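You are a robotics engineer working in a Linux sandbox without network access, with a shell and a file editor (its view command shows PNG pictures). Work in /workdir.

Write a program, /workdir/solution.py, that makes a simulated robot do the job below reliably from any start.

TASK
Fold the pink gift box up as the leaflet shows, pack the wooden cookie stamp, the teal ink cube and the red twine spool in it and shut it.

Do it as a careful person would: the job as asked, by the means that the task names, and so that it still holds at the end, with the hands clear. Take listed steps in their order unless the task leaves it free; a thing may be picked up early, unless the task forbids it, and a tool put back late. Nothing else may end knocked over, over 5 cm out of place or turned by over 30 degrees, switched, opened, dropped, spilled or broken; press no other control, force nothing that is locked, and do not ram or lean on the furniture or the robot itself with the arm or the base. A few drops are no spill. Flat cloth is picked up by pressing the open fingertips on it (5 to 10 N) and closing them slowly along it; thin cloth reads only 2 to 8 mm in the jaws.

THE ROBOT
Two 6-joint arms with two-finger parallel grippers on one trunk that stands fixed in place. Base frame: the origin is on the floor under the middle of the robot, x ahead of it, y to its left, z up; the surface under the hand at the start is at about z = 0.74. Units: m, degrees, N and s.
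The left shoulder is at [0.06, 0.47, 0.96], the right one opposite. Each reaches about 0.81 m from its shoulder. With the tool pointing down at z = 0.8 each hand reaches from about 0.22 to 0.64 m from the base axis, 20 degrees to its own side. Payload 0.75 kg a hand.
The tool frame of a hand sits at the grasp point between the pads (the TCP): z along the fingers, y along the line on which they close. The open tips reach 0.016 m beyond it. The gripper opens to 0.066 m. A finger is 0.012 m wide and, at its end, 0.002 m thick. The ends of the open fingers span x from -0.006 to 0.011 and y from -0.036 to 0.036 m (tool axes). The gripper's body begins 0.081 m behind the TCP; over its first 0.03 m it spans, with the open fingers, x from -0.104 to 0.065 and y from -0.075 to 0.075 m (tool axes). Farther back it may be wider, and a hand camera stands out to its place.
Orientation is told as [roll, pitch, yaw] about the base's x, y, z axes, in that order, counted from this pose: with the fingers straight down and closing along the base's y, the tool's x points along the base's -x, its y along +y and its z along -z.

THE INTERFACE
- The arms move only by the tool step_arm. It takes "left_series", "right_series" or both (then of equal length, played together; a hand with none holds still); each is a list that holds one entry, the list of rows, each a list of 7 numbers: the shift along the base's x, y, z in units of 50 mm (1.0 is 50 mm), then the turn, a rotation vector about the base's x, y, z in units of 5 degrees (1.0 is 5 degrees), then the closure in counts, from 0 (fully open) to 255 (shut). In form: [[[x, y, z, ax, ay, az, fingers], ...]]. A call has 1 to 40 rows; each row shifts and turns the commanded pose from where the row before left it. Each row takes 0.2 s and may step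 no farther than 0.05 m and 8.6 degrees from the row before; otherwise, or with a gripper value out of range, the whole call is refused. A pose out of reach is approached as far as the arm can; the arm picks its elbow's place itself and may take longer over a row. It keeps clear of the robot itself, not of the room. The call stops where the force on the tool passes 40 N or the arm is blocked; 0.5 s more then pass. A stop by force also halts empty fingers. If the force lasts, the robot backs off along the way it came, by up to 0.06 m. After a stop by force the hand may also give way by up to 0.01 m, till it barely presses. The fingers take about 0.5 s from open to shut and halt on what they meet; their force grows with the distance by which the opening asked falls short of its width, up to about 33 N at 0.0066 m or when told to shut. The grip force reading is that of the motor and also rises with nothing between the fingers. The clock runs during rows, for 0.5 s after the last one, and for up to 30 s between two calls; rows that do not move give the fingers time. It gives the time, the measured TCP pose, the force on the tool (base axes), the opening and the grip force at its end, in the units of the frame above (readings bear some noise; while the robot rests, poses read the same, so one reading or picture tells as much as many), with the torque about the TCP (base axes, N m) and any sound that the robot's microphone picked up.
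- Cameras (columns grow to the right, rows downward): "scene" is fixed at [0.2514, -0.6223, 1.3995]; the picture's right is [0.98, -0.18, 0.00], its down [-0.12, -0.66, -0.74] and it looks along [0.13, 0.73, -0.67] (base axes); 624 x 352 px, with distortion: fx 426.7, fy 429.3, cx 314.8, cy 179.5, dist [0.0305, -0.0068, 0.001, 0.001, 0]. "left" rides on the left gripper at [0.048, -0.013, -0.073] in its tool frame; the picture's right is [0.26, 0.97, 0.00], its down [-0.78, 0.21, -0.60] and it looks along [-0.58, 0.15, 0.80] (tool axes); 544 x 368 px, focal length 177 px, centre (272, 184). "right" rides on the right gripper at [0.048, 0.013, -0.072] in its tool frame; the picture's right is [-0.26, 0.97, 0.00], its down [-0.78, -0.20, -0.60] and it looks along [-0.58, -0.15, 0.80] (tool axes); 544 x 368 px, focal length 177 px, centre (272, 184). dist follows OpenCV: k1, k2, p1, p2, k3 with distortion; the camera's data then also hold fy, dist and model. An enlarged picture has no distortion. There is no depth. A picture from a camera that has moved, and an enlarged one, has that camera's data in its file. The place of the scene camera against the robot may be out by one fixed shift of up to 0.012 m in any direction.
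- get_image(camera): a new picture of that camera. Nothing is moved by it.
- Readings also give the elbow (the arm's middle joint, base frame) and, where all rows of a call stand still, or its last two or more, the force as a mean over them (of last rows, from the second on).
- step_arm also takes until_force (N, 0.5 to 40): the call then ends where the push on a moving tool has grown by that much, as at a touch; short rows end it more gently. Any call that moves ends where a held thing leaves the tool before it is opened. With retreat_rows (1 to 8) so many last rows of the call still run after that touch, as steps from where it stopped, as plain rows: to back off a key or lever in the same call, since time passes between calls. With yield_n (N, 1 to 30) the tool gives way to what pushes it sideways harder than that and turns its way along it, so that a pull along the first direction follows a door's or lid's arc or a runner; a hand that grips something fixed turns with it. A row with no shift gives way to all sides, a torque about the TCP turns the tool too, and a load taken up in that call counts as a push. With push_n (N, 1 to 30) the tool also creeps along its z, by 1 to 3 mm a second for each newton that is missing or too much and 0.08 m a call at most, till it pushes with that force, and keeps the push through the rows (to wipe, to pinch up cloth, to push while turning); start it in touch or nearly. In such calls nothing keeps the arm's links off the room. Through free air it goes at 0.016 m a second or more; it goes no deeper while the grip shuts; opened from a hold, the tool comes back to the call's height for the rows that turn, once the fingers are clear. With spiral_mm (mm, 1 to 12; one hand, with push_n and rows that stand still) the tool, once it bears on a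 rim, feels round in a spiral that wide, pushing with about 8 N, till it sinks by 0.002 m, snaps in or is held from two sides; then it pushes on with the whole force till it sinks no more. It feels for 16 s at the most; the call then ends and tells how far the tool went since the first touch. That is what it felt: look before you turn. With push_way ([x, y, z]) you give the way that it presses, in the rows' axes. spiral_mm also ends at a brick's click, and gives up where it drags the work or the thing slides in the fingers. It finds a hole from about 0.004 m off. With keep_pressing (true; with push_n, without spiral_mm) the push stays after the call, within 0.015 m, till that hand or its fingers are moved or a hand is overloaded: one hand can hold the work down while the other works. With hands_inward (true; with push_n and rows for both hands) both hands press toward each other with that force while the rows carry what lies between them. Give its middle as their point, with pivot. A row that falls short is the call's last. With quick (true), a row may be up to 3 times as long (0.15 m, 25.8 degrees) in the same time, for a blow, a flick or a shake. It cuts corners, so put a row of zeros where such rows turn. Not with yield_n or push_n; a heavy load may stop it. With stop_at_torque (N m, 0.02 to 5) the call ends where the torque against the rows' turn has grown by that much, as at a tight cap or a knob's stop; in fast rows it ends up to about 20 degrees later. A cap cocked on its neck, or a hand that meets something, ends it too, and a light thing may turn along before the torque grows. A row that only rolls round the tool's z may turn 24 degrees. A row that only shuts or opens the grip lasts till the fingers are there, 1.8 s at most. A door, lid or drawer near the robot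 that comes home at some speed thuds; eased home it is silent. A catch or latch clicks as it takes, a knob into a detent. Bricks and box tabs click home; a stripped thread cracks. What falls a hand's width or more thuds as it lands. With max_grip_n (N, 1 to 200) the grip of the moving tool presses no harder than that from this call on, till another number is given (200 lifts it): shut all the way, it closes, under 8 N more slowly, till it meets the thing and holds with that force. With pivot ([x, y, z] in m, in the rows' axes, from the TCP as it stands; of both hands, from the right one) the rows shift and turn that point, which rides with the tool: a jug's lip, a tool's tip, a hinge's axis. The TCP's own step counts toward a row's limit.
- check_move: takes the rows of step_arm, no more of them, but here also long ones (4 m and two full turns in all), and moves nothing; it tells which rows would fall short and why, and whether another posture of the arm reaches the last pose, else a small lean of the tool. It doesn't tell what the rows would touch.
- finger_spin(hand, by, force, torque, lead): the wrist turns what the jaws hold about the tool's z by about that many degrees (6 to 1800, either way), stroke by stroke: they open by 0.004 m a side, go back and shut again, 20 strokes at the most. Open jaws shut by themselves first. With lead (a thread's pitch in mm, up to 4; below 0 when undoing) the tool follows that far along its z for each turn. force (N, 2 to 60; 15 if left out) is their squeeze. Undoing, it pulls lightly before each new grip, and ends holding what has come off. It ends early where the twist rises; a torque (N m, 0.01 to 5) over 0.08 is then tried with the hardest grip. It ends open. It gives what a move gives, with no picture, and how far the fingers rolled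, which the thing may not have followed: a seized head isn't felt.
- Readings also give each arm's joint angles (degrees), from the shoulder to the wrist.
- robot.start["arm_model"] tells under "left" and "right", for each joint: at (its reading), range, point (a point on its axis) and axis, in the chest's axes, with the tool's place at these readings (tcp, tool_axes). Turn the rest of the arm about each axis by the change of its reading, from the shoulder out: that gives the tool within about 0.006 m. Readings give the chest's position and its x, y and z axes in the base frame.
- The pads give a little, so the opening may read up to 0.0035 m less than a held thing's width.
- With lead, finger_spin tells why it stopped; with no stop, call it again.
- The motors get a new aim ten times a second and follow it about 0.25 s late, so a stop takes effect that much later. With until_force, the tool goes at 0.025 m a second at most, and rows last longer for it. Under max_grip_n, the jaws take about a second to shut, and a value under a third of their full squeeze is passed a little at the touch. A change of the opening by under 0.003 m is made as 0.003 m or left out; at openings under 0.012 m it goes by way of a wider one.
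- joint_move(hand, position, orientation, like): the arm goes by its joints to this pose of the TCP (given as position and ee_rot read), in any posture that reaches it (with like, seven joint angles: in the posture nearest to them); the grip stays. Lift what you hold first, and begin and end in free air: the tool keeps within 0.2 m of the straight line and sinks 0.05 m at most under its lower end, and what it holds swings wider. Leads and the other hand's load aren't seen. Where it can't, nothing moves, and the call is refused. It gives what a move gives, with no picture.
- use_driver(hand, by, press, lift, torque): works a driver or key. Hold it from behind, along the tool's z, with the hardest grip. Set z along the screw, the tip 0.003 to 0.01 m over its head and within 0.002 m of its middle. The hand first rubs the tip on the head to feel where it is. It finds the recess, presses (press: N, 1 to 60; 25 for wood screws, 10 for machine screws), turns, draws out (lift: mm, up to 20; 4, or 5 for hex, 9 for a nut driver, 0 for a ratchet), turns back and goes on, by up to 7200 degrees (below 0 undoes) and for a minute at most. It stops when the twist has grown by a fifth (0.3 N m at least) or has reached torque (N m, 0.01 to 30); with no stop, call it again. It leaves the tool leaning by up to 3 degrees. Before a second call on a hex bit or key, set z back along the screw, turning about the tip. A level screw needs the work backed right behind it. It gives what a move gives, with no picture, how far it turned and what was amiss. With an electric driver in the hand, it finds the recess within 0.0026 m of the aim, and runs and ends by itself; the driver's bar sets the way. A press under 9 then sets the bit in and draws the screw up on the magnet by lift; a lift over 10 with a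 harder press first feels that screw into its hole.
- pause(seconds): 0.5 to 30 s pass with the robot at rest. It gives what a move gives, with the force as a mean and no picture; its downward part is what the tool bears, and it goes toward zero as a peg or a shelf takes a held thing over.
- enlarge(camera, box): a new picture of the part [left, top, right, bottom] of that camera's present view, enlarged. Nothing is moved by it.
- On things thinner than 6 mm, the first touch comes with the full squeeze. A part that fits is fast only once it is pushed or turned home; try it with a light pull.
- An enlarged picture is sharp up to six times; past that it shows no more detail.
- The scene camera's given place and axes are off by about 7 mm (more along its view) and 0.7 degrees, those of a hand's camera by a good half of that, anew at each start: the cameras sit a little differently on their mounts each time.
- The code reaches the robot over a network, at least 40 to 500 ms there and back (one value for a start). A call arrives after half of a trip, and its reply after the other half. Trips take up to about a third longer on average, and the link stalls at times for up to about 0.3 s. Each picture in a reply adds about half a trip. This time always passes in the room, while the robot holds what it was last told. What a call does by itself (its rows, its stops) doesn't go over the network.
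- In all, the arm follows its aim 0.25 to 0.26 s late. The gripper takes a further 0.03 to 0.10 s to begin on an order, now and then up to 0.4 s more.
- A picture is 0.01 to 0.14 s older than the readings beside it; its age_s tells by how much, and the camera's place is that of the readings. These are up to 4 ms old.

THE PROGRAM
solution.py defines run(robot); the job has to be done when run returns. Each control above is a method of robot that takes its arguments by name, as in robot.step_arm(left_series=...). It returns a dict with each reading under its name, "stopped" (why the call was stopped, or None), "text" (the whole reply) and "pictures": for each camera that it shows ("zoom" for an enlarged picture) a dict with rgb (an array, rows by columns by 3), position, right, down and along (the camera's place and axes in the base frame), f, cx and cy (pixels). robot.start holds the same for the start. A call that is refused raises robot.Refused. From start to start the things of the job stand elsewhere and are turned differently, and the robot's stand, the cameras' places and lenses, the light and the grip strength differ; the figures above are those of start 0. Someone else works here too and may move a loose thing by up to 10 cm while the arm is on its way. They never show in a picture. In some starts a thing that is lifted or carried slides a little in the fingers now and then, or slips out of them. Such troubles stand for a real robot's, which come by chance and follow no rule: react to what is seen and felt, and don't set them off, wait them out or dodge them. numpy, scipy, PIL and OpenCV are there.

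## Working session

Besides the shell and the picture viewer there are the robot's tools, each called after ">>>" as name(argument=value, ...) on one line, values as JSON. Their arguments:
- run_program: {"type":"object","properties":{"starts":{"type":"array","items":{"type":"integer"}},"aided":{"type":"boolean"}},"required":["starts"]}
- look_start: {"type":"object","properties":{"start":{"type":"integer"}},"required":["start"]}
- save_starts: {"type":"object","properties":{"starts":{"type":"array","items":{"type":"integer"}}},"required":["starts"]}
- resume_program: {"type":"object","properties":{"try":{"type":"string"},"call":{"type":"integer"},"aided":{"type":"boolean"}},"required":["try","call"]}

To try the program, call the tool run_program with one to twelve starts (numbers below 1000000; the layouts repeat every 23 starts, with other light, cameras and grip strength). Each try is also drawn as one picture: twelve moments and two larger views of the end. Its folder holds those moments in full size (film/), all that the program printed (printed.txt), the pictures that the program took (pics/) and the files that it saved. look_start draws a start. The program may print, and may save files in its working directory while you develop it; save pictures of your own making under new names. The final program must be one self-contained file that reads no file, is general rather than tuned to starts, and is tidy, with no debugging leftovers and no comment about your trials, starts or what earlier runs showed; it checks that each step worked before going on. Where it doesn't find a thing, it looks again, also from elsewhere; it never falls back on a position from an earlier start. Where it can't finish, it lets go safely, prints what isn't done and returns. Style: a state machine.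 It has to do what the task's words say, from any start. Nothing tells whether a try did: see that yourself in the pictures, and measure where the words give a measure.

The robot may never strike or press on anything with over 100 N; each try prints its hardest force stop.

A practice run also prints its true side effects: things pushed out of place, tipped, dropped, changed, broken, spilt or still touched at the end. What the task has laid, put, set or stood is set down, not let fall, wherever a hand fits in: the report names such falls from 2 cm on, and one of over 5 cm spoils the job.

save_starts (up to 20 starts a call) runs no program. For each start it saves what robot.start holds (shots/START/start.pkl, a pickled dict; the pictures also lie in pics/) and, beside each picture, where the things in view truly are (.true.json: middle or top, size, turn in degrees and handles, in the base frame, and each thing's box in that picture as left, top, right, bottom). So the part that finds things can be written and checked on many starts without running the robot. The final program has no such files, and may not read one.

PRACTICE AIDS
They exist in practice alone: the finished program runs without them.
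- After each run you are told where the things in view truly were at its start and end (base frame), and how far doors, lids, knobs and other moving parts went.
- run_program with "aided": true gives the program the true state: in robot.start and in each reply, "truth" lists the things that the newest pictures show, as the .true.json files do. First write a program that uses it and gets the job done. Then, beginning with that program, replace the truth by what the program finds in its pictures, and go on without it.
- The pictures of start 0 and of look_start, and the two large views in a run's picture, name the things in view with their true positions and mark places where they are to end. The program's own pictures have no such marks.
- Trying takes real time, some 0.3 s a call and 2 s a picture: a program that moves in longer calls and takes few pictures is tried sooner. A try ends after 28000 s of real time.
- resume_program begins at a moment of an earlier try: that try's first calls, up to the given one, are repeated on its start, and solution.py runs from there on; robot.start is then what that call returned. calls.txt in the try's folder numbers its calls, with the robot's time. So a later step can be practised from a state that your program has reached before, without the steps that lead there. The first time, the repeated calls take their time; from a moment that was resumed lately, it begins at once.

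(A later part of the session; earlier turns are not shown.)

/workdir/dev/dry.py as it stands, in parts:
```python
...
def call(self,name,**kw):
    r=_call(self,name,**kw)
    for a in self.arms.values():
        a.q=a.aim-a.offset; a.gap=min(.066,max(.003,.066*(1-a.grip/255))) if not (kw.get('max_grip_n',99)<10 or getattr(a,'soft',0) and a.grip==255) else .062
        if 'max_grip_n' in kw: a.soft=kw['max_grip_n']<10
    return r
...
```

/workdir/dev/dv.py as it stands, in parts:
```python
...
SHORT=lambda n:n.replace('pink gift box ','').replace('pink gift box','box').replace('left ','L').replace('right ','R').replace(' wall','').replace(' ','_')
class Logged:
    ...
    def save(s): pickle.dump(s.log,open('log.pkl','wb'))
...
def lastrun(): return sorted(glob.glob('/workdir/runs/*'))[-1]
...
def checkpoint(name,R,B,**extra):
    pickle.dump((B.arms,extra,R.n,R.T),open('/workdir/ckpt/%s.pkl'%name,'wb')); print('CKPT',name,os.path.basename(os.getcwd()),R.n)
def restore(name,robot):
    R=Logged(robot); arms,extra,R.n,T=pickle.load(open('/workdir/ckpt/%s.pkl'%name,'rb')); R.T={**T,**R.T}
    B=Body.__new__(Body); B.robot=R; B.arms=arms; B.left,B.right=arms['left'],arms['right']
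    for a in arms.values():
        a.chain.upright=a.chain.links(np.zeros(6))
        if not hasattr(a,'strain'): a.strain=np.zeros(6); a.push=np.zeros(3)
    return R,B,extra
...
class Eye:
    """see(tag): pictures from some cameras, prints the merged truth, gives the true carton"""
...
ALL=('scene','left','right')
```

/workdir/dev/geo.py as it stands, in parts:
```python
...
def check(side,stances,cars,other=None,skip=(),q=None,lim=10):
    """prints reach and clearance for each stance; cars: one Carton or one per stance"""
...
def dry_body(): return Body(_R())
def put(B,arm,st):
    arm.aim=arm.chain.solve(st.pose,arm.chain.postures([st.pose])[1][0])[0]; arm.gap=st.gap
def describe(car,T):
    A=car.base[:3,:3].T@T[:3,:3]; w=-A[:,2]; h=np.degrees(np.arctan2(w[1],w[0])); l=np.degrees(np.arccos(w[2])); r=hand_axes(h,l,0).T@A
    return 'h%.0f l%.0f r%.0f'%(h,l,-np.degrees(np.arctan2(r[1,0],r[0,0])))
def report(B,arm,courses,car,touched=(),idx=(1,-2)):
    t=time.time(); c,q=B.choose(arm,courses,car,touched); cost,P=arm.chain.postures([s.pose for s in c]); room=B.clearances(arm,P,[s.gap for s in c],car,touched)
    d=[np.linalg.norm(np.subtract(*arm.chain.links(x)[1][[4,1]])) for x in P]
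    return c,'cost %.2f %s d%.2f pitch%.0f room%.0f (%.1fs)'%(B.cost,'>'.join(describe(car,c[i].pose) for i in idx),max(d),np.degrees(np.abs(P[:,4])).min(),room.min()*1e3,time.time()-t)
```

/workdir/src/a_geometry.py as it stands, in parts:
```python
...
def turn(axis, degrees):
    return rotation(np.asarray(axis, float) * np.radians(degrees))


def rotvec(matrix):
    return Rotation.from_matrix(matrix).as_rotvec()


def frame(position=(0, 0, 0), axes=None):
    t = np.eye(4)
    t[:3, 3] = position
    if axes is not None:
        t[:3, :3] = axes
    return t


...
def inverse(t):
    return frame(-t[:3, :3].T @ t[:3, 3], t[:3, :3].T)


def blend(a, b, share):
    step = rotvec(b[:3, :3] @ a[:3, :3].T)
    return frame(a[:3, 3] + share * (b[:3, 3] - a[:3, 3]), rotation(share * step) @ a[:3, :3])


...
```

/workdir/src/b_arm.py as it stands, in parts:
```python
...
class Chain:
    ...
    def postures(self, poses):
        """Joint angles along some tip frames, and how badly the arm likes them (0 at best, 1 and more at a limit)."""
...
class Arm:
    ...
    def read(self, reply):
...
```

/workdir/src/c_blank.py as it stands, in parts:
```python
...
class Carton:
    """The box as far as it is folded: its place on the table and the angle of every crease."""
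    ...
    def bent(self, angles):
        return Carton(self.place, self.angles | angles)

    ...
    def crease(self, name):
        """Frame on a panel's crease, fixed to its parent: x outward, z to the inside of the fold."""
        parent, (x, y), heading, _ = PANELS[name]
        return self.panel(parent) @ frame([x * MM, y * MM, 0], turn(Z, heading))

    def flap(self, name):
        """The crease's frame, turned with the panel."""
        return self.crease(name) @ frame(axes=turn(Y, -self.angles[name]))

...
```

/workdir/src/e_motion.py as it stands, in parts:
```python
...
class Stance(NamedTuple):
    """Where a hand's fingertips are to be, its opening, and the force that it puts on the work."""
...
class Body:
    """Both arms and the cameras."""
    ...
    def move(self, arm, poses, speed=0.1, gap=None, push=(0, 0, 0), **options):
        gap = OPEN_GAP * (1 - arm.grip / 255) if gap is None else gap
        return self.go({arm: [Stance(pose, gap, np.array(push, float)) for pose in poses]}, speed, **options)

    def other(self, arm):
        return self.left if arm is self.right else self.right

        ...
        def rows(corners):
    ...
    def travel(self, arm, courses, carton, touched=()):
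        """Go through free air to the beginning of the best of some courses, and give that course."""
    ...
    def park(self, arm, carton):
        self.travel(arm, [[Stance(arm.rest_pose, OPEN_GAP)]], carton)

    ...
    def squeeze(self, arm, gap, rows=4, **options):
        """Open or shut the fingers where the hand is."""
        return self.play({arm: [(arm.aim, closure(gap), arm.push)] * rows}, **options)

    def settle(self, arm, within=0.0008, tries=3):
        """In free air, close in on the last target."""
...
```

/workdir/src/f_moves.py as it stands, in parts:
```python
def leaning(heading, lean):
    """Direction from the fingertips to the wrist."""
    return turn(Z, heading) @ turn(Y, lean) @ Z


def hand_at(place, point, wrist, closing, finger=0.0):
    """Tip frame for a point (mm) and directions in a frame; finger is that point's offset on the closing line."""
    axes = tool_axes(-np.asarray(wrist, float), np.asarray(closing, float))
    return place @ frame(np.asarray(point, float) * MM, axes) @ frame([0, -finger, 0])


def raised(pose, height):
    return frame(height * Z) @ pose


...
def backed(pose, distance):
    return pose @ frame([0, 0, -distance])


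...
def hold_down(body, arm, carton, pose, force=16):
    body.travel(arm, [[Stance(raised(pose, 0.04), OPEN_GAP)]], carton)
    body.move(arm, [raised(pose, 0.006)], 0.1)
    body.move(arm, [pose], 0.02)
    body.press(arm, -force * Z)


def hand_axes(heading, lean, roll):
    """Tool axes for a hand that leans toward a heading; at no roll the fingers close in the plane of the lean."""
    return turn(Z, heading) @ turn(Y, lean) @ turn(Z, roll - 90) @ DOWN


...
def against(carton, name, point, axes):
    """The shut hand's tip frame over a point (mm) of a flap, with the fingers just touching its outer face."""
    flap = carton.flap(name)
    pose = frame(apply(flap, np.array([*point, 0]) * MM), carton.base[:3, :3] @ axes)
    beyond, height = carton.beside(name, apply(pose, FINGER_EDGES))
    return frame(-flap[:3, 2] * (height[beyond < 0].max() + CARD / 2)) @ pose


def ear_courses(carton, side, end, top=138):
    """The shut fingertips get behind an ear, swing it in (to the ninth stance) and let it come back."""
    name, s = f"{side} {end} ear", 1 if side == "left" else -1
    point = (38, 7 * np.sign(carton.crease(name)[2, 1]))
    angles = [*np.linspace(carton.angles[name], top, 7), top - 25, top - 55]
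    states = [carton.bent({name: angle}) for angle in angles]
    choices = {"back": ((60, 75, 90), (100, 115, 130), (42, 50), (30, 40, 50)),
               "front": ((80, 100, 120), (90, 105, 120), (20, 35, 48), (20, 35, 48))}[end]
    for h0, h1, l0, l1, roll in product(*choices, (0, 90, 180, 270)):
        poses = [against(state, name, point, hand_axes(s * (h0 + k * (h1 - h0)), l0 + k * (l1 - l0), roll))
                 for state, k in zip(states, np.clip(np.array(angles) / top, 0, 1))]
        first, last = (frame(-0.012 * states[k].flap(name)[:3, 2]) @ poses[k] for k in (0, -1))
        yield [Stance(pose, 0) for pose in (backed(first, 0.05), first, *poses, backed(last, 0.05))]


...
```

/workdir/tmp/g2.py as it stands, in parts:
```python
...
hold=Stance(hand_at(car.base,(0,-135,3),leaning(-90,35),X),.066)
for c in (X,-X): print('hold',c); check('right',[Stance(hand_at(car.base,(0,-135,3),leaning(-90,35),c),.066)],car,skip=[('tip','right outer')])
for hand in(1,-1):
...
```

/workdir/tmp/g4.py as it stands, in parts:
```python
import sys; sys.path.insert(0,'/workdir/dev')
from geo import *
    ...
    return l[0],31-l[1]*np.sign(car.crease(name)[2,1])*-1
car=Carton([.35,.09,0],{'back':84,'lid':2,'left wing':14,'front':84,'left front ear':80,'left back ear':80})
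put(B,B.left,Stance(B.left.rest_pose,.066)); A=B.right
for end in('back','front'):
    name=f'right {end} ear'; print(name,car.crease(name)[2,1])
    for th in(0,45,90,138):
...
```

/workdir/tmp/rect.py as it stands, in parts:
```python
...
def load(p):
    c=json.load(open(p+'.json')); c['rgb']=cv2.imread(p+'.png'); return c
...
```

```bash
cd /workdir; python3 - <<'E'
p='src/f_moves.py'; s=open(p).read()
i=s.index('def ear_courses')
s=s[:i]+'''def sign_of(side):
    return 1 if side == "left" else -1


def ear_courses(carton, side, end, top=140):
    """The shut fingertips get behind an ear, low down, swing it in (to the ninth stance) and let it come back."""
    name, s = f"{side} {end} ear", sign_of(side)
    point = (45, -18 * np.sign(carton.crease(name)[2, 1]))
    angles = [*np.linspace(carton.angles[name], top, 7), top - 25, top - 55]
    states = [carton.bent({name: angle}) for angle in angles]
    choices = {"back": ((60, 75), (105, 120, 135), (48,), (34, 41, 48)),
               "front": ((120, 140), (75, 90), (15, 28, 40), (41, 48))}[end]
    for h0, h1, l0, l1, roll in product(*choices, (0, 180)):
        poses = [against(state, name, point, hand_axes(s * (h0 + k * (h1 - h0)), l0 + k * (l1 - l0), roll))
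                 for state, k in zip(states, np.clip(np.array(angles) / top, 0, 1))]
        first, last = (frame(-0.012 * states[k].flap(name)[:3, 2]) @ poses[k] for k in (0, -1))
        yield [Stance(pose, 0) for pose in (backed(first, 0.05), first, *poses, backed(last, 0.05))]


def grip_courses(carton, side, along):
    """The fingers come down on the front wall, one on each side."""
    s = sign_of(side)
    for lean, hand in product((20, 10, 30, 40), (1, -1)):
        pose = hand_at(carton.flap("front"), (33, -s * along, 0), turn(Z, -s * lean) @ X, hand * Z)
        yield [Stance(backed(pose, 0.06), 0.04), Stance(pose, 0.04)]


def slope(angle):
    """Direction in a crease's frame, so many degrees up from outward."""
    return turn(Y, -angle) @ X


def on_inner(outer, curl, radius, off=1.5):
    """A point (mm, in the outer wall's crease frame) over the inner wall, for two angles of the rolled side."""
    inner = outer + curl
    return 63.1 * slope(outer) + 6.6 * slope(outer + curl / 2) + radius * slope(inner) + off * slope(inner - 90)


def side_stance(carton, side, tip, lean, gap, finger):
    """A hand that leans outward over a side, its lower (-1) or upper (1) fingertip at a point."""
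    s = sign_of(side)
    return Stance(hand_at(carton.crease(side + " outer"), tip + [0, 12 * s, 0], leaning(0, lean), -s * X,
                          s * finger * gap / 2), gap)


def curl_course(carton, side, lean=45, overlap=14):
    """The lower finger slips under a side's raised edge (third stance), then curls the side up and inward."""
    def stance(tip):
        return side_stance(carton, side, np.array(tip, float), lean, OPEN_GAP, -1)

    def lifting(outer, curl):
        if outer + curl < 90 - lean:
            return stance(on_inner(outer, curl, 61) - overlap * leaning(0, lean))
        return stance(on_inner(outer, curl, 61 - overlap, 2.5))

    under = [stance((150, 0, 45)), stance((145, 0, 3)), stance((120, 0, 2))]
    shapes = [(12, 6), (22, 13), (32, 21), (45, 31), (60, 42), (76, 53), (90, 66)]
    return under, [lifting(*shape) for shape in shapes]


def roll_course(carton, side, radius=36):
    """The upper fingertip folds the inner wall over, the lower one backs the outer wall, and they close on both."""
    def pushing(outer, curl, off=2.5):
        return side_stance(carton, side, on_inner(outer, curl, radius, off), 47, OPEN_GAP, 1)

    def pinching(curl):
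        tip = on_inner(90, curl, radius)
        gap = np.linalg.norm(tip - [1.5, 0, 63.1 - radius]) * MM
        return side_stance(carton, side, tip, (180 - curl) / 2, gap, 1)

    outer, curl = carton.angles[side + " outer"], carton.angles[side + " top"] + carton.angles[side + " inner"]
    push = [pushing(*shape) for shape in np.linspace((outer, curl), (90, 85), 6)]
    return [pushing(outer, curl, 45), *push], [pinching(curl) for curl in np.linspace(100, 180, 9)]
'''
open(p,'w').write(s)
E
cat > tmp/g5.py <<'E'
import sys; sys.path.insert(0,'/workdir/dev')
from geo import *
B=dry_body()
for place in[(.35,.09,0),(.35,.2,-10)]:
    car=Carton(np.array(place)*[1,1,np.pi/180],{'back':80,'lid':1,'left wing':14,'front':88,'left front ear':80,'left back ear':80})
    put(B,B.right,Stance(B.right.rest_pose,.066))
    c,t=report(B,B.left,grip_courses(car,'left',35),car,['front'],(1,)); print('  hold',t); put(B,B.left,c[-1]); H=c[-1]
    for end in('back','front'):
        n=f'right {end} ear'
        c,t=report(B,B.right,ear_courses(car,'right',end),car,[n],(1,8)); print('  ',n,t); car=car.bent({n:80})
    a,b=curl_course(car,'right'); sk=['right outer','right top','right inner']
    print(B.right.chain.postures([s.pose for s in a+b])[0]); check('right',a+b,car,H,sk)
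    c2=car.bent({'right outer':50,'right top':18,'right inner':18})
    a,b=roll_course(c2,'right'); print(B.right.chain.postures([s.pose for s in a+b])[0]); check('right',(a+b)[::2],car,H,sk)
E
python3 tmp/g5.py
```

```text
  hold cost 0.00 h101 l10 r-101 d0.38 pitch34 room27 (0.0s)
   right back ear cost 0.35 h-75 l48 r-0>h-105 l48 r0 d0.50 pitch18 room4 (0.1s)
   right front ear cost 2.27 h-120 l15 r180>h-90 l48 r180 d0.44 pitch15 room-5 (0.1s)
0.017905961858753237
0  d0.33 q[ 34  22 124 -94 -35 -40] 
1  d0.34 q[ 34  30 123 -85 -35 -51] 
2  d0.35 q[ 38  31 119 -84 -33 -48] 
3  d0.35 q[ 38  28 119 -89 -33 -42] 
4  d0.36 q[ 40  24 118 -96 -32 -32] 
5  d0.37 q[  42   22  115 -102  -32  -22] 
6  d0.39 q[  45   22  110 -110  -32  -11] 
7  d0.42 q[  48   24  103 -116  -31   -1] 
8  d0.45 q[  51   29   95 -121  -30    6] finger/other:1 tip/other:7
9  d0.47 q[  54   34   88 -123  -29   10] finger/other:-3 tip/other:6
1.9642782503385834
0  d0.34 q[ 35  24 123 -89 -36 -44] 
1  d0.38 q[ 43  28 114 -92 -32 -33] 
2  d0.40 q[ 47  31 107 -94 -29 -27] 
3  d0.43 q[ 49  37 101 -93 -28 -25] tip/right front ear:-1
4  d0.45 q[  52   37   93 -131  -27   12] tip/right front ear:-1 tip/right back ear:9 finger/right front ear:9
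5  d0.48 q[  54   40   86 -155  -35   36] tip/right front ear:-1 rail/other:-1 finger/right front ear:6 tip/right back ear:8 finger/right back ear:8
6  d0.51 q[  56   43   78 -168  -46   50] tip/right front ear:-1 rail/other:-1 finger/right front ear:3 finger/right back ear:5 tip/right back ear:6
7 MISS13 d0.53 q[  58   47   68 -175  -59   57] tip/right front ear:-1 finger/right front ear:-1 rail/other:-1 finger/right back ear:5 tip/right back ear:6
  hold cost 0.00 h101 l10 r-101 d0.31 pitch29 room27 (0.0s)
   right back ear cost 1.09 h-75 l48 r-0>h-105 l48 r0 d0.52 pitch6 room4 (0.1s)
   right front ear cost 1.06 h-120 l15 r-0>h-90 l41 r-0 d0.53 pitch19 room0 (0.1s)
0.329616210757748
0  d0.37 q[ 55  26 115 -74 -17 -34] 
1  d0.38 q[ 55  34 114 -59 -19 -50] 
2  d0.40 q[ 57  36 108 -64 -17 -42] 
3  d0.40 q[ 57  33 107 -74 -16 -33] 
4  d0.41 q[ 58  31 105 -92 -15 -13] 
5  d0.43 q[  58   30  101 -110  -15    5] 
6  d0.46 q[  60   31   93 -129  -18   26] 
7  d0.49 q[  61   35   82 -143  -21   42] 
8  d0.53 q[  62   42   69 -152  -26   52] finger/other:1 tip/other:7
9  d0.56 q[  63   51   57 -156  -29   57] finger/other:-3 tip/other:6
4.267862313754866
0  d0.38 q[ 55  29 113 -66 -18 -41] 
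1  d0.44 q[ 59  35  99 -91 -14 -12] 
2  d0.47 q[  60   40   88 -109  -14    7] 
3  d0.50 q[  62   47   79 -119  -14   17] tip/right front ear:-1
4  d0.54 q[  63   51   67 -160  -29   58] tip/right front ear:-1 tip/right back ear:9 finger/right front ear:9
5  d0.56 q[  64   56   54 -170  -45   69] tip/right front ear:-1 rail/other:-1 finger/right front ear:6 tip/right back ear:8 finger/right back ear:8
6 MISS5 d0.59 q[  64   65   33 -175  -66   73] tip/right front ear:-1 rail/other:-1 finger/right front ear:3 finger/right back ear:5 tip/right back ear:6
7 MISS51 d0.61 q[  65   70    5 -175  -90   76] tip/right front ear:-1 finger/right front ear:-1 rail/other:-1 finger/right back ear:5 tip/right back ear:6
```

```bash
cd /workdir; python3 - <<'E'
p='src/f_moves.py'; s=open(p).read()
i=s.index('def roll_course')
s=s[:i]+'''def roll_courses(carton, side, radius=40):
    """The upper fingertip folds the inner wall over, the lower one backs the outer wall, and they close on both."""
    outer, curl = carton.angles[side + " outer"], carton.angles[side + " top"] + carton.angles[side + " inner"]
    for lean in (30, 22):
        def pushing(outer, curl, off=3):
            return side_stance(carton, side, on_inner(outer, curl, radius, off), lean, OPEN_GAP, 1)

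        def pinching(curl):
            tip, less = on_inner(90, curl, radius), lean * (180 - curl) / 80
            return side_stance(carton, side, tip, less, (2 - tip[0]) / np.cos(np.radians(less)) * MM, 1)

        first = pushing(outer, curl, 22)
        yield [first._replace(pose=backed(first.pose, 0.05)), first,
               *(pushing(*shape) for shape in np.linspace((outer, curl), (90, 85), 6)),
               *(pinching(curl) for curl in np.linspace(100, 180, 9))]
'''
s=s.replace('''    for lean, hand in product((20, 10, 30, 40), (1, -1)):
        pose = hand_at(carton.flap("front"), (33, -s * along, 0), turn(Z, -s * lean) @ X, hand * Z)''','''    for lean in (20, 30):
        pose = hand_at(carton.flap("front"), (33, -s * along, 0), turn(Z, -s * lean) @ X, -s * Z)''')
open(p,'w').write(s)
E
cat > tmp/g5.py <<'E'
import sys; sys.path.insert(0,'/workdir/dev')
from geo import *
B=dry_body(); print(np.degrees(B.right.chain.limits).T)
def hold(place,ang):
    car=Carton(np.array(place)*[1,1,np.pi/180],{'back':80,'lid':1,'left wing':14,'front':88,'left front ear':80,'left back ear':80}|ang)
    put(B,B.right,Stance(B.right.rest_pose,.066))
    c,t=report(B,B.left,grip_courses(car,'left',42),car,['front'],(1,)); print(place,'hold',t); H=c[-1]._replace(gap=.003); put(B,B.left,H)
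    return car,H
car,H=hold((.35,.09,0),{})
for end in('back','front'):
    n=f'right {end} ear'
    c,t=report(B,B.right,ear_courses(car,'right',end),car,[n],(1,8)); print('  ',n,t); check('right',c[::2],car,H,[n]); car=car.bent({n:80})
sk=['right outer','right top','right inner']
for p in [(.35,.09,0),(.35,.05,-10),(.33,.05,-20),(.35,.0,0),(.33,.1,-10)]:
    car,H=hold(p,{'right outer':50,'right top':18,'right inner':18,'right front ear':80,'right back ear':80})
    c,t=report(B,B.right,roll_courses(car,'right'),car.bent({'right front ear':90,'right back ear':90}),sk+['right front ear','right back ear'],(1,-1)); print('  ',t)
check('right',c[::3]+c[-1:],car,H,sk+['right front ear','right back ear'])
E
python3 tmp/g5.py
```

```text
[[-175. -104.    2. -175. -105. -175.]
 [ 175.   70.  178.  175.  126.  175.]]
(0.35, 0.09, 0) hold cost 0.00 h95 l20 r84 d0.34 pitch23 room13 (0.0s)
   right back ear cost 0.35 h-75 l48 r-0>h-105 l48 r0 d0.50 pitch18 room4 (0.1s)
0  d0.49 q[ 28  46  83  61  55 153] 
1  d0.49 q[ 33  51  82  65  50 152] 
2  d0.44 q[ 39  42  98  82  38 145] 
3  d0.43 q[ 46  41 101  97  27 143] cam/right wing:9
4  d0.45 q[ 51  43  96 108  18 144] cam/right wing:-1 d405/right front ear:7
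5  d0.43 q[ 45  41 101  95  29 143] 
   right front ear cost 2.27 h-120 l15 r180>h-90 l48 r180 d0.44 pitch15 room-5 (0.1s)
0  d0.40 q[ 66  23 108  -2  33  98] 
1  d0.42 q[ 64  32 104  -2  28  96] 
2  d0.41 q[ 56  33 105  21  16  57] 
3  d0.43 q[ 53  38 101  69  16   0] finger/right back ear:6 tip/right back ear:8 d405/right wing:10
4  d0.44 q[ 51  43  99  96  27 -35] d405/right wing:-1 finger/right back ear:5 finger/front:6
5  d0.42 q[ 53  37 102  61  15   8] finger/right back ear:9 tip/right back ear:9
(0.35, 0.09, 0) hold cost 0.00 h95 l20 r84 d0.34 pitch23 room13 (0.0s)
   cost 0.15 h-90 l22 r-0>h-180 l0 r90 d0.54 pitch36 room21 (0.0s)
(0.35, 0.05, -10) hold cost 0.00 h95 l20 r84 d0.38 pitch29 room13 (0.0s)
   cost 0.00 h-90 l22 r-0>h-180 l0 r90 d0.51 pitch28 room21 (0.0s)
(0.33, 0.05, -20) hold cost 0.01 h95 l20 r84 d0.38 pitch33 room13 (0.0s)
   cost 0.00 h-90 l22 r-0>h-180 l0 r90 d0.49 pitch21 room21 (0.0s)
(0.35, 0.0, 0) hold cost 0.00 h95 l20 r84 d0.42 pitch28 room13 (0.0s)
   cost 0.38 h-90 l22 r-0>h-180 l0 r90 d0.47 pitch34 room21 (0.0s)
(0.33, 0.1, -10) hold cost 0.01 h95 l20 r84 d0.33 pitch25 room13 (0.0s)
   cost 0.12 h-90 l22 r-0>h-180 l0 r90 d0.54 pitch28 room21 (0.0s)
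0  d0.37 q[  54    9  116   16   34 -127] 
1  d0.41 q[  57   22  105   15   32 -123] 
2  d0.46 q[  60   32   91   12   36 -117] 
3  d0.49 q[  61   39   83    9   39 -114] 
4  d0.51 q[  62   44   75    4   49 -109] 
5  d0.53 q[  63   48   67    0   61 -107] 
6  d0.54 q[  63   50   64    0   64 -106] 
```

```bash
cd /workdir; python3 - <<'E'
p='src/f_moves.py'; s=open(p).read()
i=s.index('def ear_courses'); j=s.index('def grip_courses')
s=s[:i]+'''def ear_courses(carton, side, end, top=140):
    """The shut fingertips get behind an ear, low down, swing it in (to the ninth stance) and let it come back."""
    name, s = f"{side} {end} ear", sign_of(side)
    point = (45, -15 * np.sign(carton.crease(name)[2, 1]))
    angles = [*np.linspace(carton.angles[name], top, 7), top - 25, top - 55]
    shares = np.clip(np.array(angles) / top, 0, 1)
    states = [carton.bent({name: angle, end: (1 - k) * carton.angles[end] + k * 92}) for angle, k in zip(angles, shares)]
    choices = {"back": ((62, 75), (108, 122, 136), (48,), (26, 34, 42)),
               "front": ((120, 140), (78, 92), (15, 30), (32, 42))}[end]
    for h0, h1, l0, l1, roll, twist in product(*choices, (0, 180), (0, 35, -35)):
        poses = [against(state, name, point, hand_axes(s * (h0 + k * (h1 - h0)), l0 + k * (l1 - l0), roll + twist))
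                 for state, k in zip(states, shares)]
        first, last = (frame(-0.012 * states[k].flap(name)[:3, 2]) @ poses[k] for k in (0, -1))
        yield [Stance(pose, 0) for pose in (backed(first, 0.05), first, *poses, backed(last, 0.05))]


'''+s[j:]
open(p,'w').write(s)
E
cat > tmp/g6.py <<'E'
exec(open('/workdir/tmp/g5.py').read().split("car,H=hold((.35")[0])
for p in [(.35,.09,0),(.36,.21,-17),(.35,.21,-5),(.35,.13,-10),(.4,.0,10)]:
  car,H=hold(p,{})
  for end in('back','front'):
    n=f'right {end} ear'
    c,t=report(B,B.right,ear_courses(car,'right',end),car,[n],(1,8)); print('  ',n,t); car=car.bent({n:80})
E
python3 tmp/g6.py
```

```text
[[-175. -104.    2. -175. -105. -175.]
 [ 175.   70.  178.  175.  126.  175.]]
(0.35, 0.09, 0) hold cost 0.00 h95 l20 r84 d0.34 pitch23 room13 (0.0s)
   right back ear cost 0.09 h-75 l48 r-0>h-108 l34 r0 d0.50 pitch17 room8 (0.2s)
   right front ear cost 0.83 h-140 l15 r-35>h-92 l42 r-35 d0.44 pitch13 room2 (0.3s)
(0.36, 0.21, -17) hold cost 0.01 h95 l20 r84 d0.30 pitch33 room13 (0.0s)
   right back ear cost 1.12 h-75 l48 r-35>h-108 l42 r-35 d0.55 pitch5 room7 (0.2s)
   right front ear cost 0.97 h-120 l15 r0>h-92 l42 r-0 d0.56 pitch15 room2 (0.3s)
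(0.35, 0.21, -5) hold cost 0.01 h95 l20 r84 d0.27 pitch25 room13 (0.0s)
   right back ear cost 0.51 h-75 l48 r-35>h-108 l42 r-35 d0.55 pitch16 room7 (0.2s)
   right front ear cost 0.70 h-120 l30 r0>h-92 l42 r-0 d0.54 pitch16 room2 (0.3s)
(0.35, 0.13, -10) hold cost 0.01 h95 l20 r84 d0.32 pitch27 room13 (0.0s)
   right back ear cost 0.51 h-75 l48 r145>h-122 l26 r145 d0.52 pitch12 room6 (0.2s)
   right front ear cost 1.07 h-140 l15 r-35>h-92 l42 r-35 d0.48 pitch9 room2 (0.3s)
(0.4, 0.0, 10) hold cost 0.00 h95 l20 r84 d0.44 pitch30 room13 (0.0s)
   right back ear cost 0.53 h-75 l48 r35>h-122 l26 r35 d0.56 pitch26 room15 (0.2s)
   right front ear cost 0.64 h-120 l30 r0>h-92 l42 r0 d0.44 pitch13 room3 (0.3s)
```

```bash
cd /workdir; cat > solution.py <<'E'
import sys; sys.path.insert(0,'/workdir/dev')
from dv import *
def run(robot):
    R,B,E=restore('e7',robot); G,sc=E['G'],E['sc']; see=Eye(R,B,G)
    def ear(arm,car,side,end):
        name=f'{side} {end} ear'
        c=B.travel(arm,ear_courses(car,side,end),car,[name]); print(name,'cost %.2f'%B.cost)
        B.go({arm:c[1:2]},.08); B.settle(arm)
        for part in (c[2:5],c[5:9]):
            B.go({arm:part},.04); see('',('scene',B.other(arm).side))
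        B.call('pause',seconds=4); B.go({arm:c[9:]},.04)
        return see('done',ALL)
    try:
        L,Rt=B.left,B.right
        car=see('start',ALL)
        hold_down(B,Rt,car,hand_at(car.base,(0,-170,3),leaning(-115,30),-X),18)
        car=ear(L,car,'left','back'); car=ear(L,car,'left','front')
        B.move(Rt,[raised(Rt.target,.05)]); B.park(Rt,car); car=see('free',ALL)
        c=B.travel(L,grip_courses(car,'left',42),car,['front']); B.go({L:c[1:]},.06); B.settle(L); B.squeeze(L,0,7,max_grip_n=20)
        grasp=inverse(car.flap('front'))@L.target
        car=see(('grip',L.gap))
        goal=Carton([.35,.09,0],car.angles|{'front':89})
        B.move(L,[raised(car.bent({'front':89}).flap('front')@grasp,.003),raised(goal.flap('front')@grasp,.003),goal.flap('front')@grasp],.06,gap=0)
        car=see('moved',ALL)
        car=ear(Rt,car,'right','back'); car=ear(Rt,car,'right','front')
        B.park(Rt,car); car=see('free',ALL,True)
        checkpoint('e9',R,B,G=G,sc=sc,grasp=grasp)
    finally: R.save()
E
python3 dev/dry.py | tail -3
```

```text
[193]   |372 210 -17.2 
[198] done  |372 210 -17.2 
right front ear cost 11.05Traceback (most recent call last):
  File "/workdir/dev/dry.py", line 30, in <module>
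    import runpy; t=time.time(); F=Fake(); runpy.run_path('/workdir/solution.py')['run'](F); print('dry ok %.1fs rows %d'%(time.time()-t,F.rows))
                                           ~~~~~~~~~~~~~~~~~~~~~~~~~~~~~~~~~~~~~~~~~~~~~^^^
  File "/workdir/solution.py", line 25, in run
    car=ear(Rt,car,'right','back'); car=ear(Rt,car,'right','front')
                                        ~~~^^^^^^^^^^^^^^^^^^^^^^^^
  File "/workdir/solution.py", line 8, in ear
    B.go({arm:c[1:2]},.08); B.settle(arm)
    ~~~~^^^^^^^^^^^^^^^^^^
  File "/workdir/src/e_motion.py", line 107, in go
    return self.play(self.trace(courses, speed), **options)
                     ~~~~~~~~~~^^^^^^^^^^^^^^^^
  File "/workdir/src/e_motion.py", line 86, in trace
    raise Trouble(f"the {arm.side} hand does not reach {np.round(new.pose[:3, 3], 3)}")
dv.Trouble: the right hand does not reach [0.24 0.12 0.75]
```

>>> resume_program(try="025_start16", call=138, aided=true)

```text
start 16: the program ran to its end; ended at 398 s after 92 calls; force stops 0; side effects: kit tray was pushed out of place; gift box front is still touched; picture: runs/027_start16/film.png
truly, at the start (base frame, m): pink gift box middle [0.382, 0.183, 0.741], turned -91.0 degrees; wooden cookie stamp middle [0.462, -0.18, 0.753], turned 105.0 degrees; pink gift box inside top [0.386, 0.183, 0.743], turned -91.0 degrees; teal ink cube middle [0.389, -0.199, 0.753], turned 105.0 degrees; red twine spool middle [0.317, -0.219, 0.753], turned 105.0 degrees; pink gift box front wall middle [0.292, 0.184, 0.741], turned to 0.0 degrees (shut 90.0, open 0.0); narrow kit tray middle [0.389, -0.199, 0.745], turned 105.0 degrees; pink gift box right front ear middle [0.292, 0.068, 0.741], turned to -0.0 degrees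 (shut 90.0, open 0.0); pink gift box right outer wall middle [0.381, 0.058, 0.741], turned to -0.0 degrees (shut 90.0, open 0.0); pink gift box right wall top middle [0.38, 0.023, 0.741], turned to 0.0 degrees (shut 90.0, open 0.0); pink gift box back wall middle [0.473, 0.182, 0.741], turned to -0.0 degrees (shut 90.0, open 0.0); pink gift box left front ear middle [0.294, 0.3, 0.741], turned to -0.0 degrees (shut 90.0, open 0.0); pink gift box right inner wall middle [0.38, -0.011, 0.741], turned to 0.0 degrees (shut 90.0, open 0.0); pink gift box right back ear middle [0.47, 0.066, 0.741], turned to 0.0 degrees (shut 90.0, open 0.0); pink gift box left outer wall middle [0.383, 0.308, 0.741], turned to -0.0 degrees (shut 90.0, open 0.0); pink gift box left wall top middle [0.384, 0.343, 0.741], turned to 0.0 degrees (shut 90.0, open 0.0)
truly, at the end (base frame, m): pink gift box middle [0.351, 0.089, 0.741], turned -91.0 degrees; wooden cookie stamp middle [0.404, -0.185, 0.753], turned 101.0 degrees; pink gift box inside top [0.355, 0.089, 0.743], turned -91.0 degrees; teal ink cube middle [0.332, -0.202, 0.753], turned 102.0 degrees; red twine spool middle [0.259, -0.218, 0.753], turned 102.0 degrees; pink gift box front wall middle [0.291, 0.09, 0.773], turned to 89.1 degrees (shut 90.0, open 0.0); pink gift box left front ear middle [0.317, 0.188, 0.772], turned to 70.9 degrees (shut 90.0, open 0.0); pink gift box left outer wall middle [0.352, 0.214, 0.742], turned to 0.4 degrees (shut 90.0, open 0.0); pink gift box left back ear middle [0.395, 0.185, 0.778], turned to 75.1 degrees (shut 90.0, open 0.0); pink gift box back wall middle [0.419, 0.088, 0.772], turned to 72.4 degrees (shut 90.0, open 0.0); pink gift box left inner wall middle [0.352, 0.283, 0.743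], turned to 1.0 degrees (shut 90.0, open 0.0); pink gift box right front ear middle [0.285, -0.026, 0.772], turned to -11.2 degrees (shut 90.0, open 0.0); pink gift box left lid wing middle [0.442, 0.193, 0.859], turned to 13.6 degrees (shut 90.0, open 0.0); pink gift box lid middle [0.446, 0.088, 0.856], turned to 0.3 degrees (shut 90.0, open 0.0); pink gift box right back ear middle [0.395, -0.012, 0.778], turned to 65.4 degrees (shut 90.0, open 0.0); pink gift box right outer wall middle [0.349, -0.036, 0.741], turned to -0.0 degrees (shut 90.0, open 0.0)
truly, parts that move: pink gift box front wall turns from 90 (shut) to 0 (open) degrees: 0 at the start, 0 to 91.9 on the way, 89.1 at the end; pink gift box right front ear turns from 90 (shut) to 0 (open) degrees: -0 at the start, -11.2 to -0 on the way, -11.2 at the end; pink gift box right outer wall turns from 90 (shut) to 0 (open) degrees: -0 at the start, -0 to 0.8 on the way, -0 at the end; pink gift box right wall top turns from 90 (shut) to 0 (open) degrees: 0 at the start, -0.3 to 0.2 on the way, 0.1 at the end; pink gift box back wall turns from 90 (shut) to 0 (open) degrees: -0 at the start, -0 to 77.8 on the way, 72.4 at the end; pink gift box left front ear turns from 90 (shut) to 0 (open) degrees: -0 at the start, -1 to 124 on the way, 70.9 at the end; pink gift box right inner wall turns from 90 (shut) to 0 (open) degrees: 0 at the start, 0 to 0.4 on the way, 0.1 at the end; pink gift box right back ear turns from 90 (shut) to 0 (open) degrees: 0 at the start, -1.2 to 114.4 on the way, 65.4 at the end
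[141] start F=80 B=76 Lw=14 Rfe=-11 |372 209 -16.9 
left back ear cost 0.11
[152]  Lbe=51 |375 215 -17.1 
[155]  Lbe=131 |375 215 -17.1 
[160] done Lbe=75 |375 215 -17.1 
left front ear cost 0.42
[169]  F=92 Lfe=38 |376 214 -17.4 tilt1
[172]  F=79 Lfe=124 |376 214 -17.4 
[177] done Lfe=71 |376 214 -17.5 
[182] free F=77 |373 210 -17.2 
[190] ('grip', 0.002)  |375 210 -17.6 
[194] moved F=89 B=75 |350 90 -0.1 
right back ear cost 0.01
[202]  B=77 Rbe=40 |349 88 -1.5 
[205]  B=74 Rbe=114 |354 93 2.1 
[210] done Rbe=66 |350 88 -0.8 
right front ear cost 0.01
[218]   |350 88 -0.7 
[221]   |350 88 -0.7 
[226] done  |350 88 -0.7 
[230] free F=89 B=72 Lfe=71 Lbe=75 Lw=14 Rfe=-11 Rbe=65 |350 88 -0.8 
CKPT e9 027_start16 230
```

View /workdir/runs/027_start16/film.png

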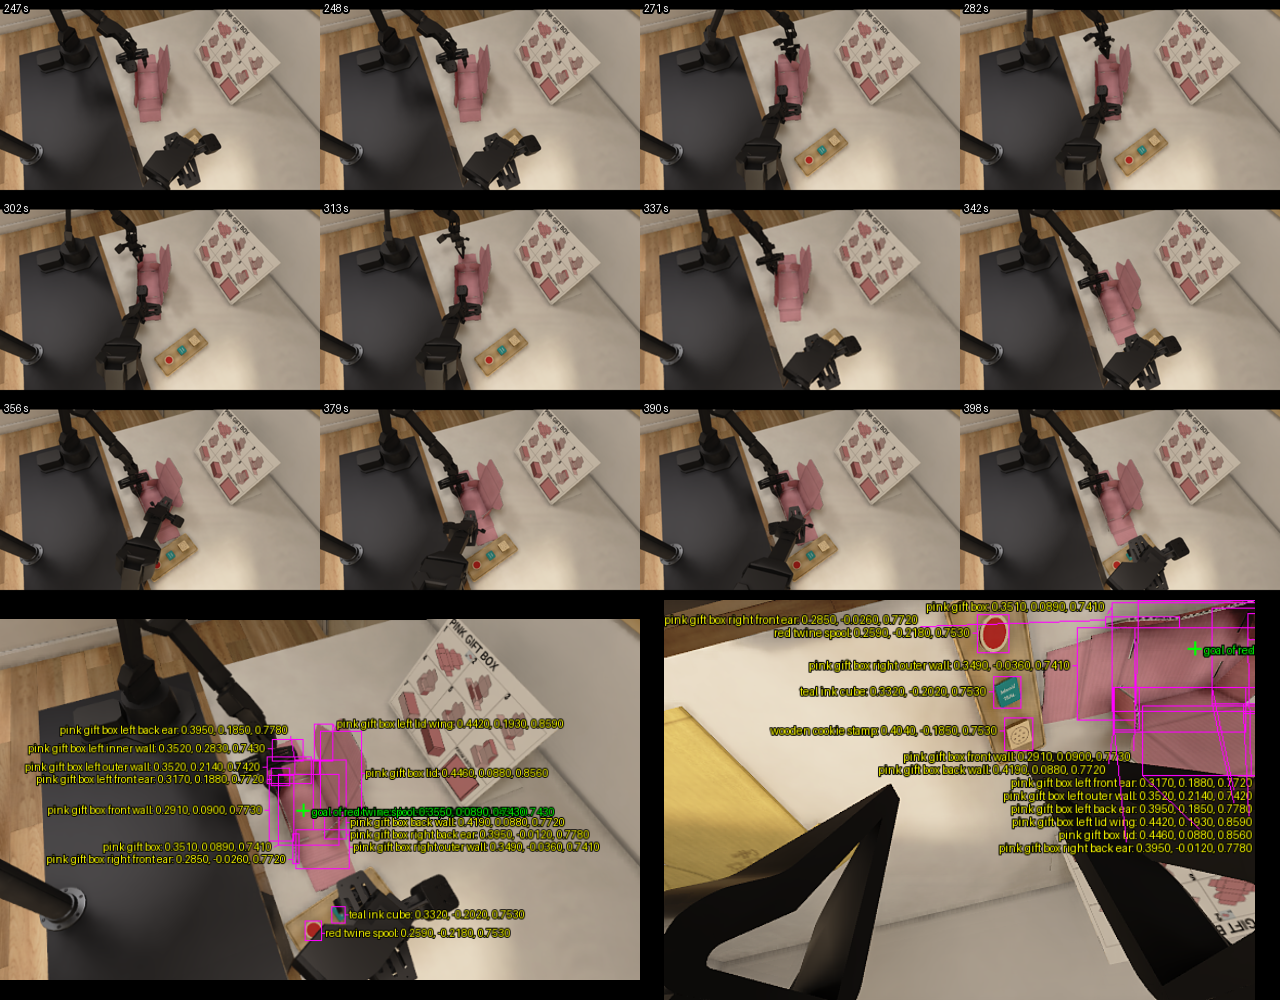

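```bash
cd /workdir; python3 - <<'E'
import sys; sys.path.insert(0,'dev')
from dv import *
log=pickle.load(open(lastrun()+'/log.pkl','rb'))
for i,(n,kw,r) in enumerate(log):
    if i+138<194 or n!='step_arm': continue
    T={SHORT(t['name']):t for t in r.get('truth',[])}
    print(i+138,len(kw.get('right_series',[[]])[0]),np.array(r['right_position'])*1e3,r['right_ee_rot'],r['right_joint angles'],r['right_ft_force'],T.get('narrow_kit_tray',{}).get('centre'))
E
```

```text
195 12 [448.3 -87.4 780.6] [39.2, 23.6, -10.1] [30.1, 48.3, 0.0, 81.6, 57.5, 54.1, 11.3] [-8.9, -4.7, 3.2] [0.389, -0.199, 0.745]
196 4 [445.8 -53.4 757.3] [40.1, 23.3, -10.3] [33.5, 53.5, 0.0, 76.6, 59.9, 51.2, 12.1] [-7.1, -8.2, 11.8] [0.392, -0.191, 0.745]
197 2 [446.2 -52.7 757.1] [40.3, 23.4, -10.5] [33.5, 53.6, 0.0, 76.5, 60.2, 51.2, 12.1] [5.3, -0.2, 12.8] [0.392, -0.19, 0.745]
198 2 [445.8 -52.4 757. ] [40.3, 23.4, -10.4] [33.5, 53.6, 0.0, 76.6, 60.3, 51.2, 12.1] [5.8, 0.9, 17.2] [0.392, -0.19, 0.745]
199 2 [444.2 -52.2 757.1] [40.2, 23.1, -10.1] [33.7, 53.5, 0.0, 76.7, 60.1, 51.1, 11.8] [10.9, 2.3, 16.5] [0.392, -0.19, 0.745]
200 8 [372.2 -50.8 750.8] [31.9, 20.3, -22.7] [42.6, 43.0, 0.0, 96.7, 63.6, 33.1, 18.1] [9.4, 4.8, -4.8] None
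203 12 [360.6  25.3 757.9] [22.5, 11.7, -47.5] [57.1, 46.6, 0.0, 81.3, 10.6, 27.7, 98.5] [-6.2, -11.3, 7.9] None
207 15 [346.5 -56.8 793. ] [27.3, 16.3, -32.3] [47.9, 32.4, 0.0, 104.3, 48.4, 25.7, 43.1] [6.0, 7.6, -4.9] None
211 32 [221.  -47.2 806.5] [-15.1, 2.3, 152.5] [71.1, 25.6, 0.0, 107.7, -8.4, 32.4, -75.1] [0.6, 1.7, 3.0] None
212 4 [222.7 -42.2 781.9] [-14.6, 2.5, 152.8] [71.1, 29.8, 0.0, 106.2, -9.0, 30.2, -74.8] [-1.0, -7.6, 2.9] None
213 2 [222.8 -42.  782. ] [-14.6, 2.5, 152.8] [71.1, 29.8, 0.0, 106.2, -9.0, 30.2, -74.8] [-2.9, -6.1, 2.6] None
214 2 [222.9 -41.8 782. ] [-14.6, 2.5, 152.8] [71.1, 29.8, 0.0, 106.2, -9.0, 30.2, -74.7] [-1.5, -6.4, 3.3] None
215 2 [223.3 -41.6 781.9] [-14.7, 2.5, 152.8] [71.1, 29.8, 0.0, 106.1, -9.0, 30.2, -74.7] [-1.7, -6.8, 2.7] None
216 10 [292.7 -55.7 782.2] [-18.8, 4.7, 159.8] [61.4, 30.4, 0.0, 106.2, -4.2, 24.1, -95.6] [-3.5, -6.4, 3.7] [0.332, -0.202, 0.745]
219 11 [326.5 -12.5 769.3] [-26.3, 7.9, 177.3] [57.3, 37.7, 0.0, 98.0, 20.9, 18.8, -140.2] [-6.0, -6.9, 3.4] None
223 13 [320.4 -62.5 825.2] [-22.4, 7.0, 167.8] [56.7, 24.8, 0.0, 106.8, 4.3, 25.1, -116.1] [3.7, 7.9, -4.6] None
227 29 [ 317.8 -310.7 1020.6] [4.6, -4.4, 2.9] [30.4, -13.9, 0.0, 112.8, 2.1, 75.1, 26.9] [5.8, 4.1, 1.2] None
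```

```bash
cd /workdir; cat > tmp/g7.py <<'E'
exec(open('/workdir/tmp/g5.py').read().split("car,H=hold((.35")[0])
arms,E,_,T=pickle.load(open('/workdir/ckpt/e9.pkl','rb')); A=arms['right']; print(np.degrees(A.offset),np.degrees(A.sag),np.degrees(arms['left'].offset))
log=pickle.load(open('/workdir/runs/027_start16/log.pkl','rb'))
car,H=hold((.35,.088,-.8),{'front':89,'back':72,'right front ear':-11,'right back ear':65}); n='right front ear'
c,t=report(B,B.right,ear_courses(car,'right','front'),car,[n],(1,8)); print(t)
for k in(1,4,8): print(c[k].pose[:3,3]*1e3)
for i in(215,216,219): A.read(log[i-138][2]); print(A.pose[:3,3]*1e3,describe(car,A.pose))
E
python3 tmp/g7.py
```

```text
[[-175. -104.    2. -175. -105. -175.]
 [ 175.   70.  178.  175.  126.  175.]]
[-1.54 -0.38  0.49  3.5   1.31 -2.24] [-1.43  6.2  -3.11  0.24 -5.99  0.58] [-0.91 -0.12 -0.02  3.38  0.18 -0.25]
(0.35, 0.088, -0.8) hold cost 0.00 h93 l20 r87 d0.35 pitch24 room13 (0.0s)
cost 0.01 h-120 l15 r0>h-92 l32 r0 d0.46 pitch23 room9 (0.2s)
[244.53 -37.75 756.72]
[309.49 -42.94 757.56]
[334.35  20.23 755.96]
[231.   -49.26 765.64] h-122 l13 r4
[300.91 -62.28 766.33] h-120 l18 r9
[335.94 -14.07 755.66] h-105 l27 r13
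```

```bash
cd /workdir; python3 - <<'E'
import sys; sys.path.insert(0,'dev')
from dv import *
log=pickle.load(open(lastrun()+'/log.pkl','rb'))
for i in (197,198,199,213,214,215):
    n,kw,r=log[i-138]; print(i,np.array(kw['right_series'][0])[0]*[50,50,50,5,5,5,1],r['right_wrist_torque'],r['right_mean force'] if 'right_mean force' in r else '')
print(log[214-138][2]['text'][:900])
arms,E,_,T=pickle.load(open('/workdir/ckpt/e7.pkl','rb')); print(np.degrees(arms['right'].sag),np.degrees(arms['left'].sag))
E
```

```text
197 [ -9.72  -2.28  -9.43  -0.92   1.25   0.43 255.  ] [-1.37, 0.15, 0.17] 
198 [ -5.87  -0.54  -5.42  -0.72   0.29   0.78 255.  ] [-1.85, 0.06, 0.1] 
199 [ -5.45  -0.22  -4.75  -0.56   0.35   0.62 255.  ] [-1.92, 0.21, 0.37] 
213 [  8.44   8.08  -6.47   1.78   0.12  -1.32 255.  ] [-0.11, 0.05, 0.04] 
214 [  9.06   7.42  -6.52   1.69  -0.1   -1.11 255.  ] [-0.11, 0.05, 0.02] 
215 [  9.19   6.85  -6.55   1.65  -0.14  -1.05 255.  ] [-0.12, 0.05, 0.03] 
t: 375.3
left_position: [0.2873, 0.14, 0.7848]
left_ee_rot: [-2.3, 18.3, 85.8]
left_ft_force: [-0.9, 1.8, 2.3]
left_wrist_torque: [-0.04, -0.08, 0.0]
left_finger_gap: 0.002
left_gripper_force: 20.6
left_joint angles: [50.0, 22.4, 0.0, 121.0, 27.7, 24.1, 112.0]
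left_elbow: [0.1691, 0.34, 1.2149]
right_position: [0.2229, -0.0418, 0.782]
right_ee_rot: [-14.6, 2.5, 152.8]
right_ft_force: [-1.5, -6.4, 3.3]
right_wrist_torque: [-0.11, 0.05, 0.02]
right_finger_gap: 0.0
right_gripper_force: 25.7
right_joint angles: [71.1, 29.8, 0.0, 106.2, -9.0, 30.2, -74.7]
right_elbow: [0.1249, -0.28, 1.1909]
right hand out of reach, approached as far as the arm can: row 1 (row 1: the arm would meet the robot's body; short by 0.013 m and 2.0 degrees)
right joints allow a turn about the tool's z of: [250.0, -100.0]
chest position: [0.0, -0.0001, 0.9601]
chest axes: [[1.0, 0.0, 0.0], [0.0, 1.0, 0.0], [0.0, 0.0, 
[0. 0. 0. 0. 0. 0.] [-0.12 -0.09  0.34 -0.02 -0.26  0.2 ]
```

```bash
cd /workdir
cat > solution.py <<'E'
import sys,re; sys.path.insert(0,'/workdir/dev')
from dv import *
def run(robot):
    R=Logged(robot); B=Body(R); out=[]
    def probe(arm,poses):
        last=arm.command@frame(-TIP); rows=[]
        for p in poses:
            p=p@frame(-TIP); rows.append([float(v) for v in np.r_[(p[:3,3]-last[:3,3])/.05,np.degrees(rotvec(p[:3,:3]@last[:3,:3].T))/5]]+[255]); last=p
        return R.check_move(**{arm.side+'_series':[rows]})['text']
    A=B.right; k=0
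    for h,l,r in [(-90,0,0),(-90,0,180),(-90,0,90),(-90,0,270),(-120,15,0),(-90,40,0),(-90,40,180),(180,25,0),(180,25,90),(180,25,270)]:
        ax=hand_axes(h,l,r)
        for y,z in[(-.05,.745),(-.05,.79),(-.05,.83),(.08,.745)]:
            ps=[frame([.33,y,.9],blend(frame(axes=DOWN),frame(axes=ax),.5)[:3,:3]),frame([.33,y,z],ax)]+[frame([x,y,z],ax) for x in np.arange(.32,.12,-.01)]
            t=probe(A,ps); out.append(('stand',ps,t))
            if k<2: print(t[:700]); k+=1
    L=B.left; hold=frame([.29,.13,.78],hand_axes(90,20,90)); B.move(A,[frame([.35,-.3,.95],DOWN)],.15)
    B.travel(L,[[Stance(hold,0)]],None)
    for h,l,r in [(-90,0,0),(-90,0,180),(-90,0,90),(-90,40,0),(-90,40,180),(-90,20,90)]:
        ax=hand_axes(h,l,r)
        for x,z in[(.29,.77),(.35,.77),(.35,.85),(.42,.8)]:
            ps=[frame([x,-.2,.9],blend(frame(axes=DOWN),frame(axes=ax),.5)[:3,:3]),frame([x,-.12,z],ax)]+[frame([x,y,z],ax) for y in np.arange(-.11,.16,.01)]
            out.append(('hand',ps,probe(A,ps)))
    pickle.dump((out,L.q),open('/workdir/tmp/guard.pkl','wb'))
E
```

```text
(no output)
```

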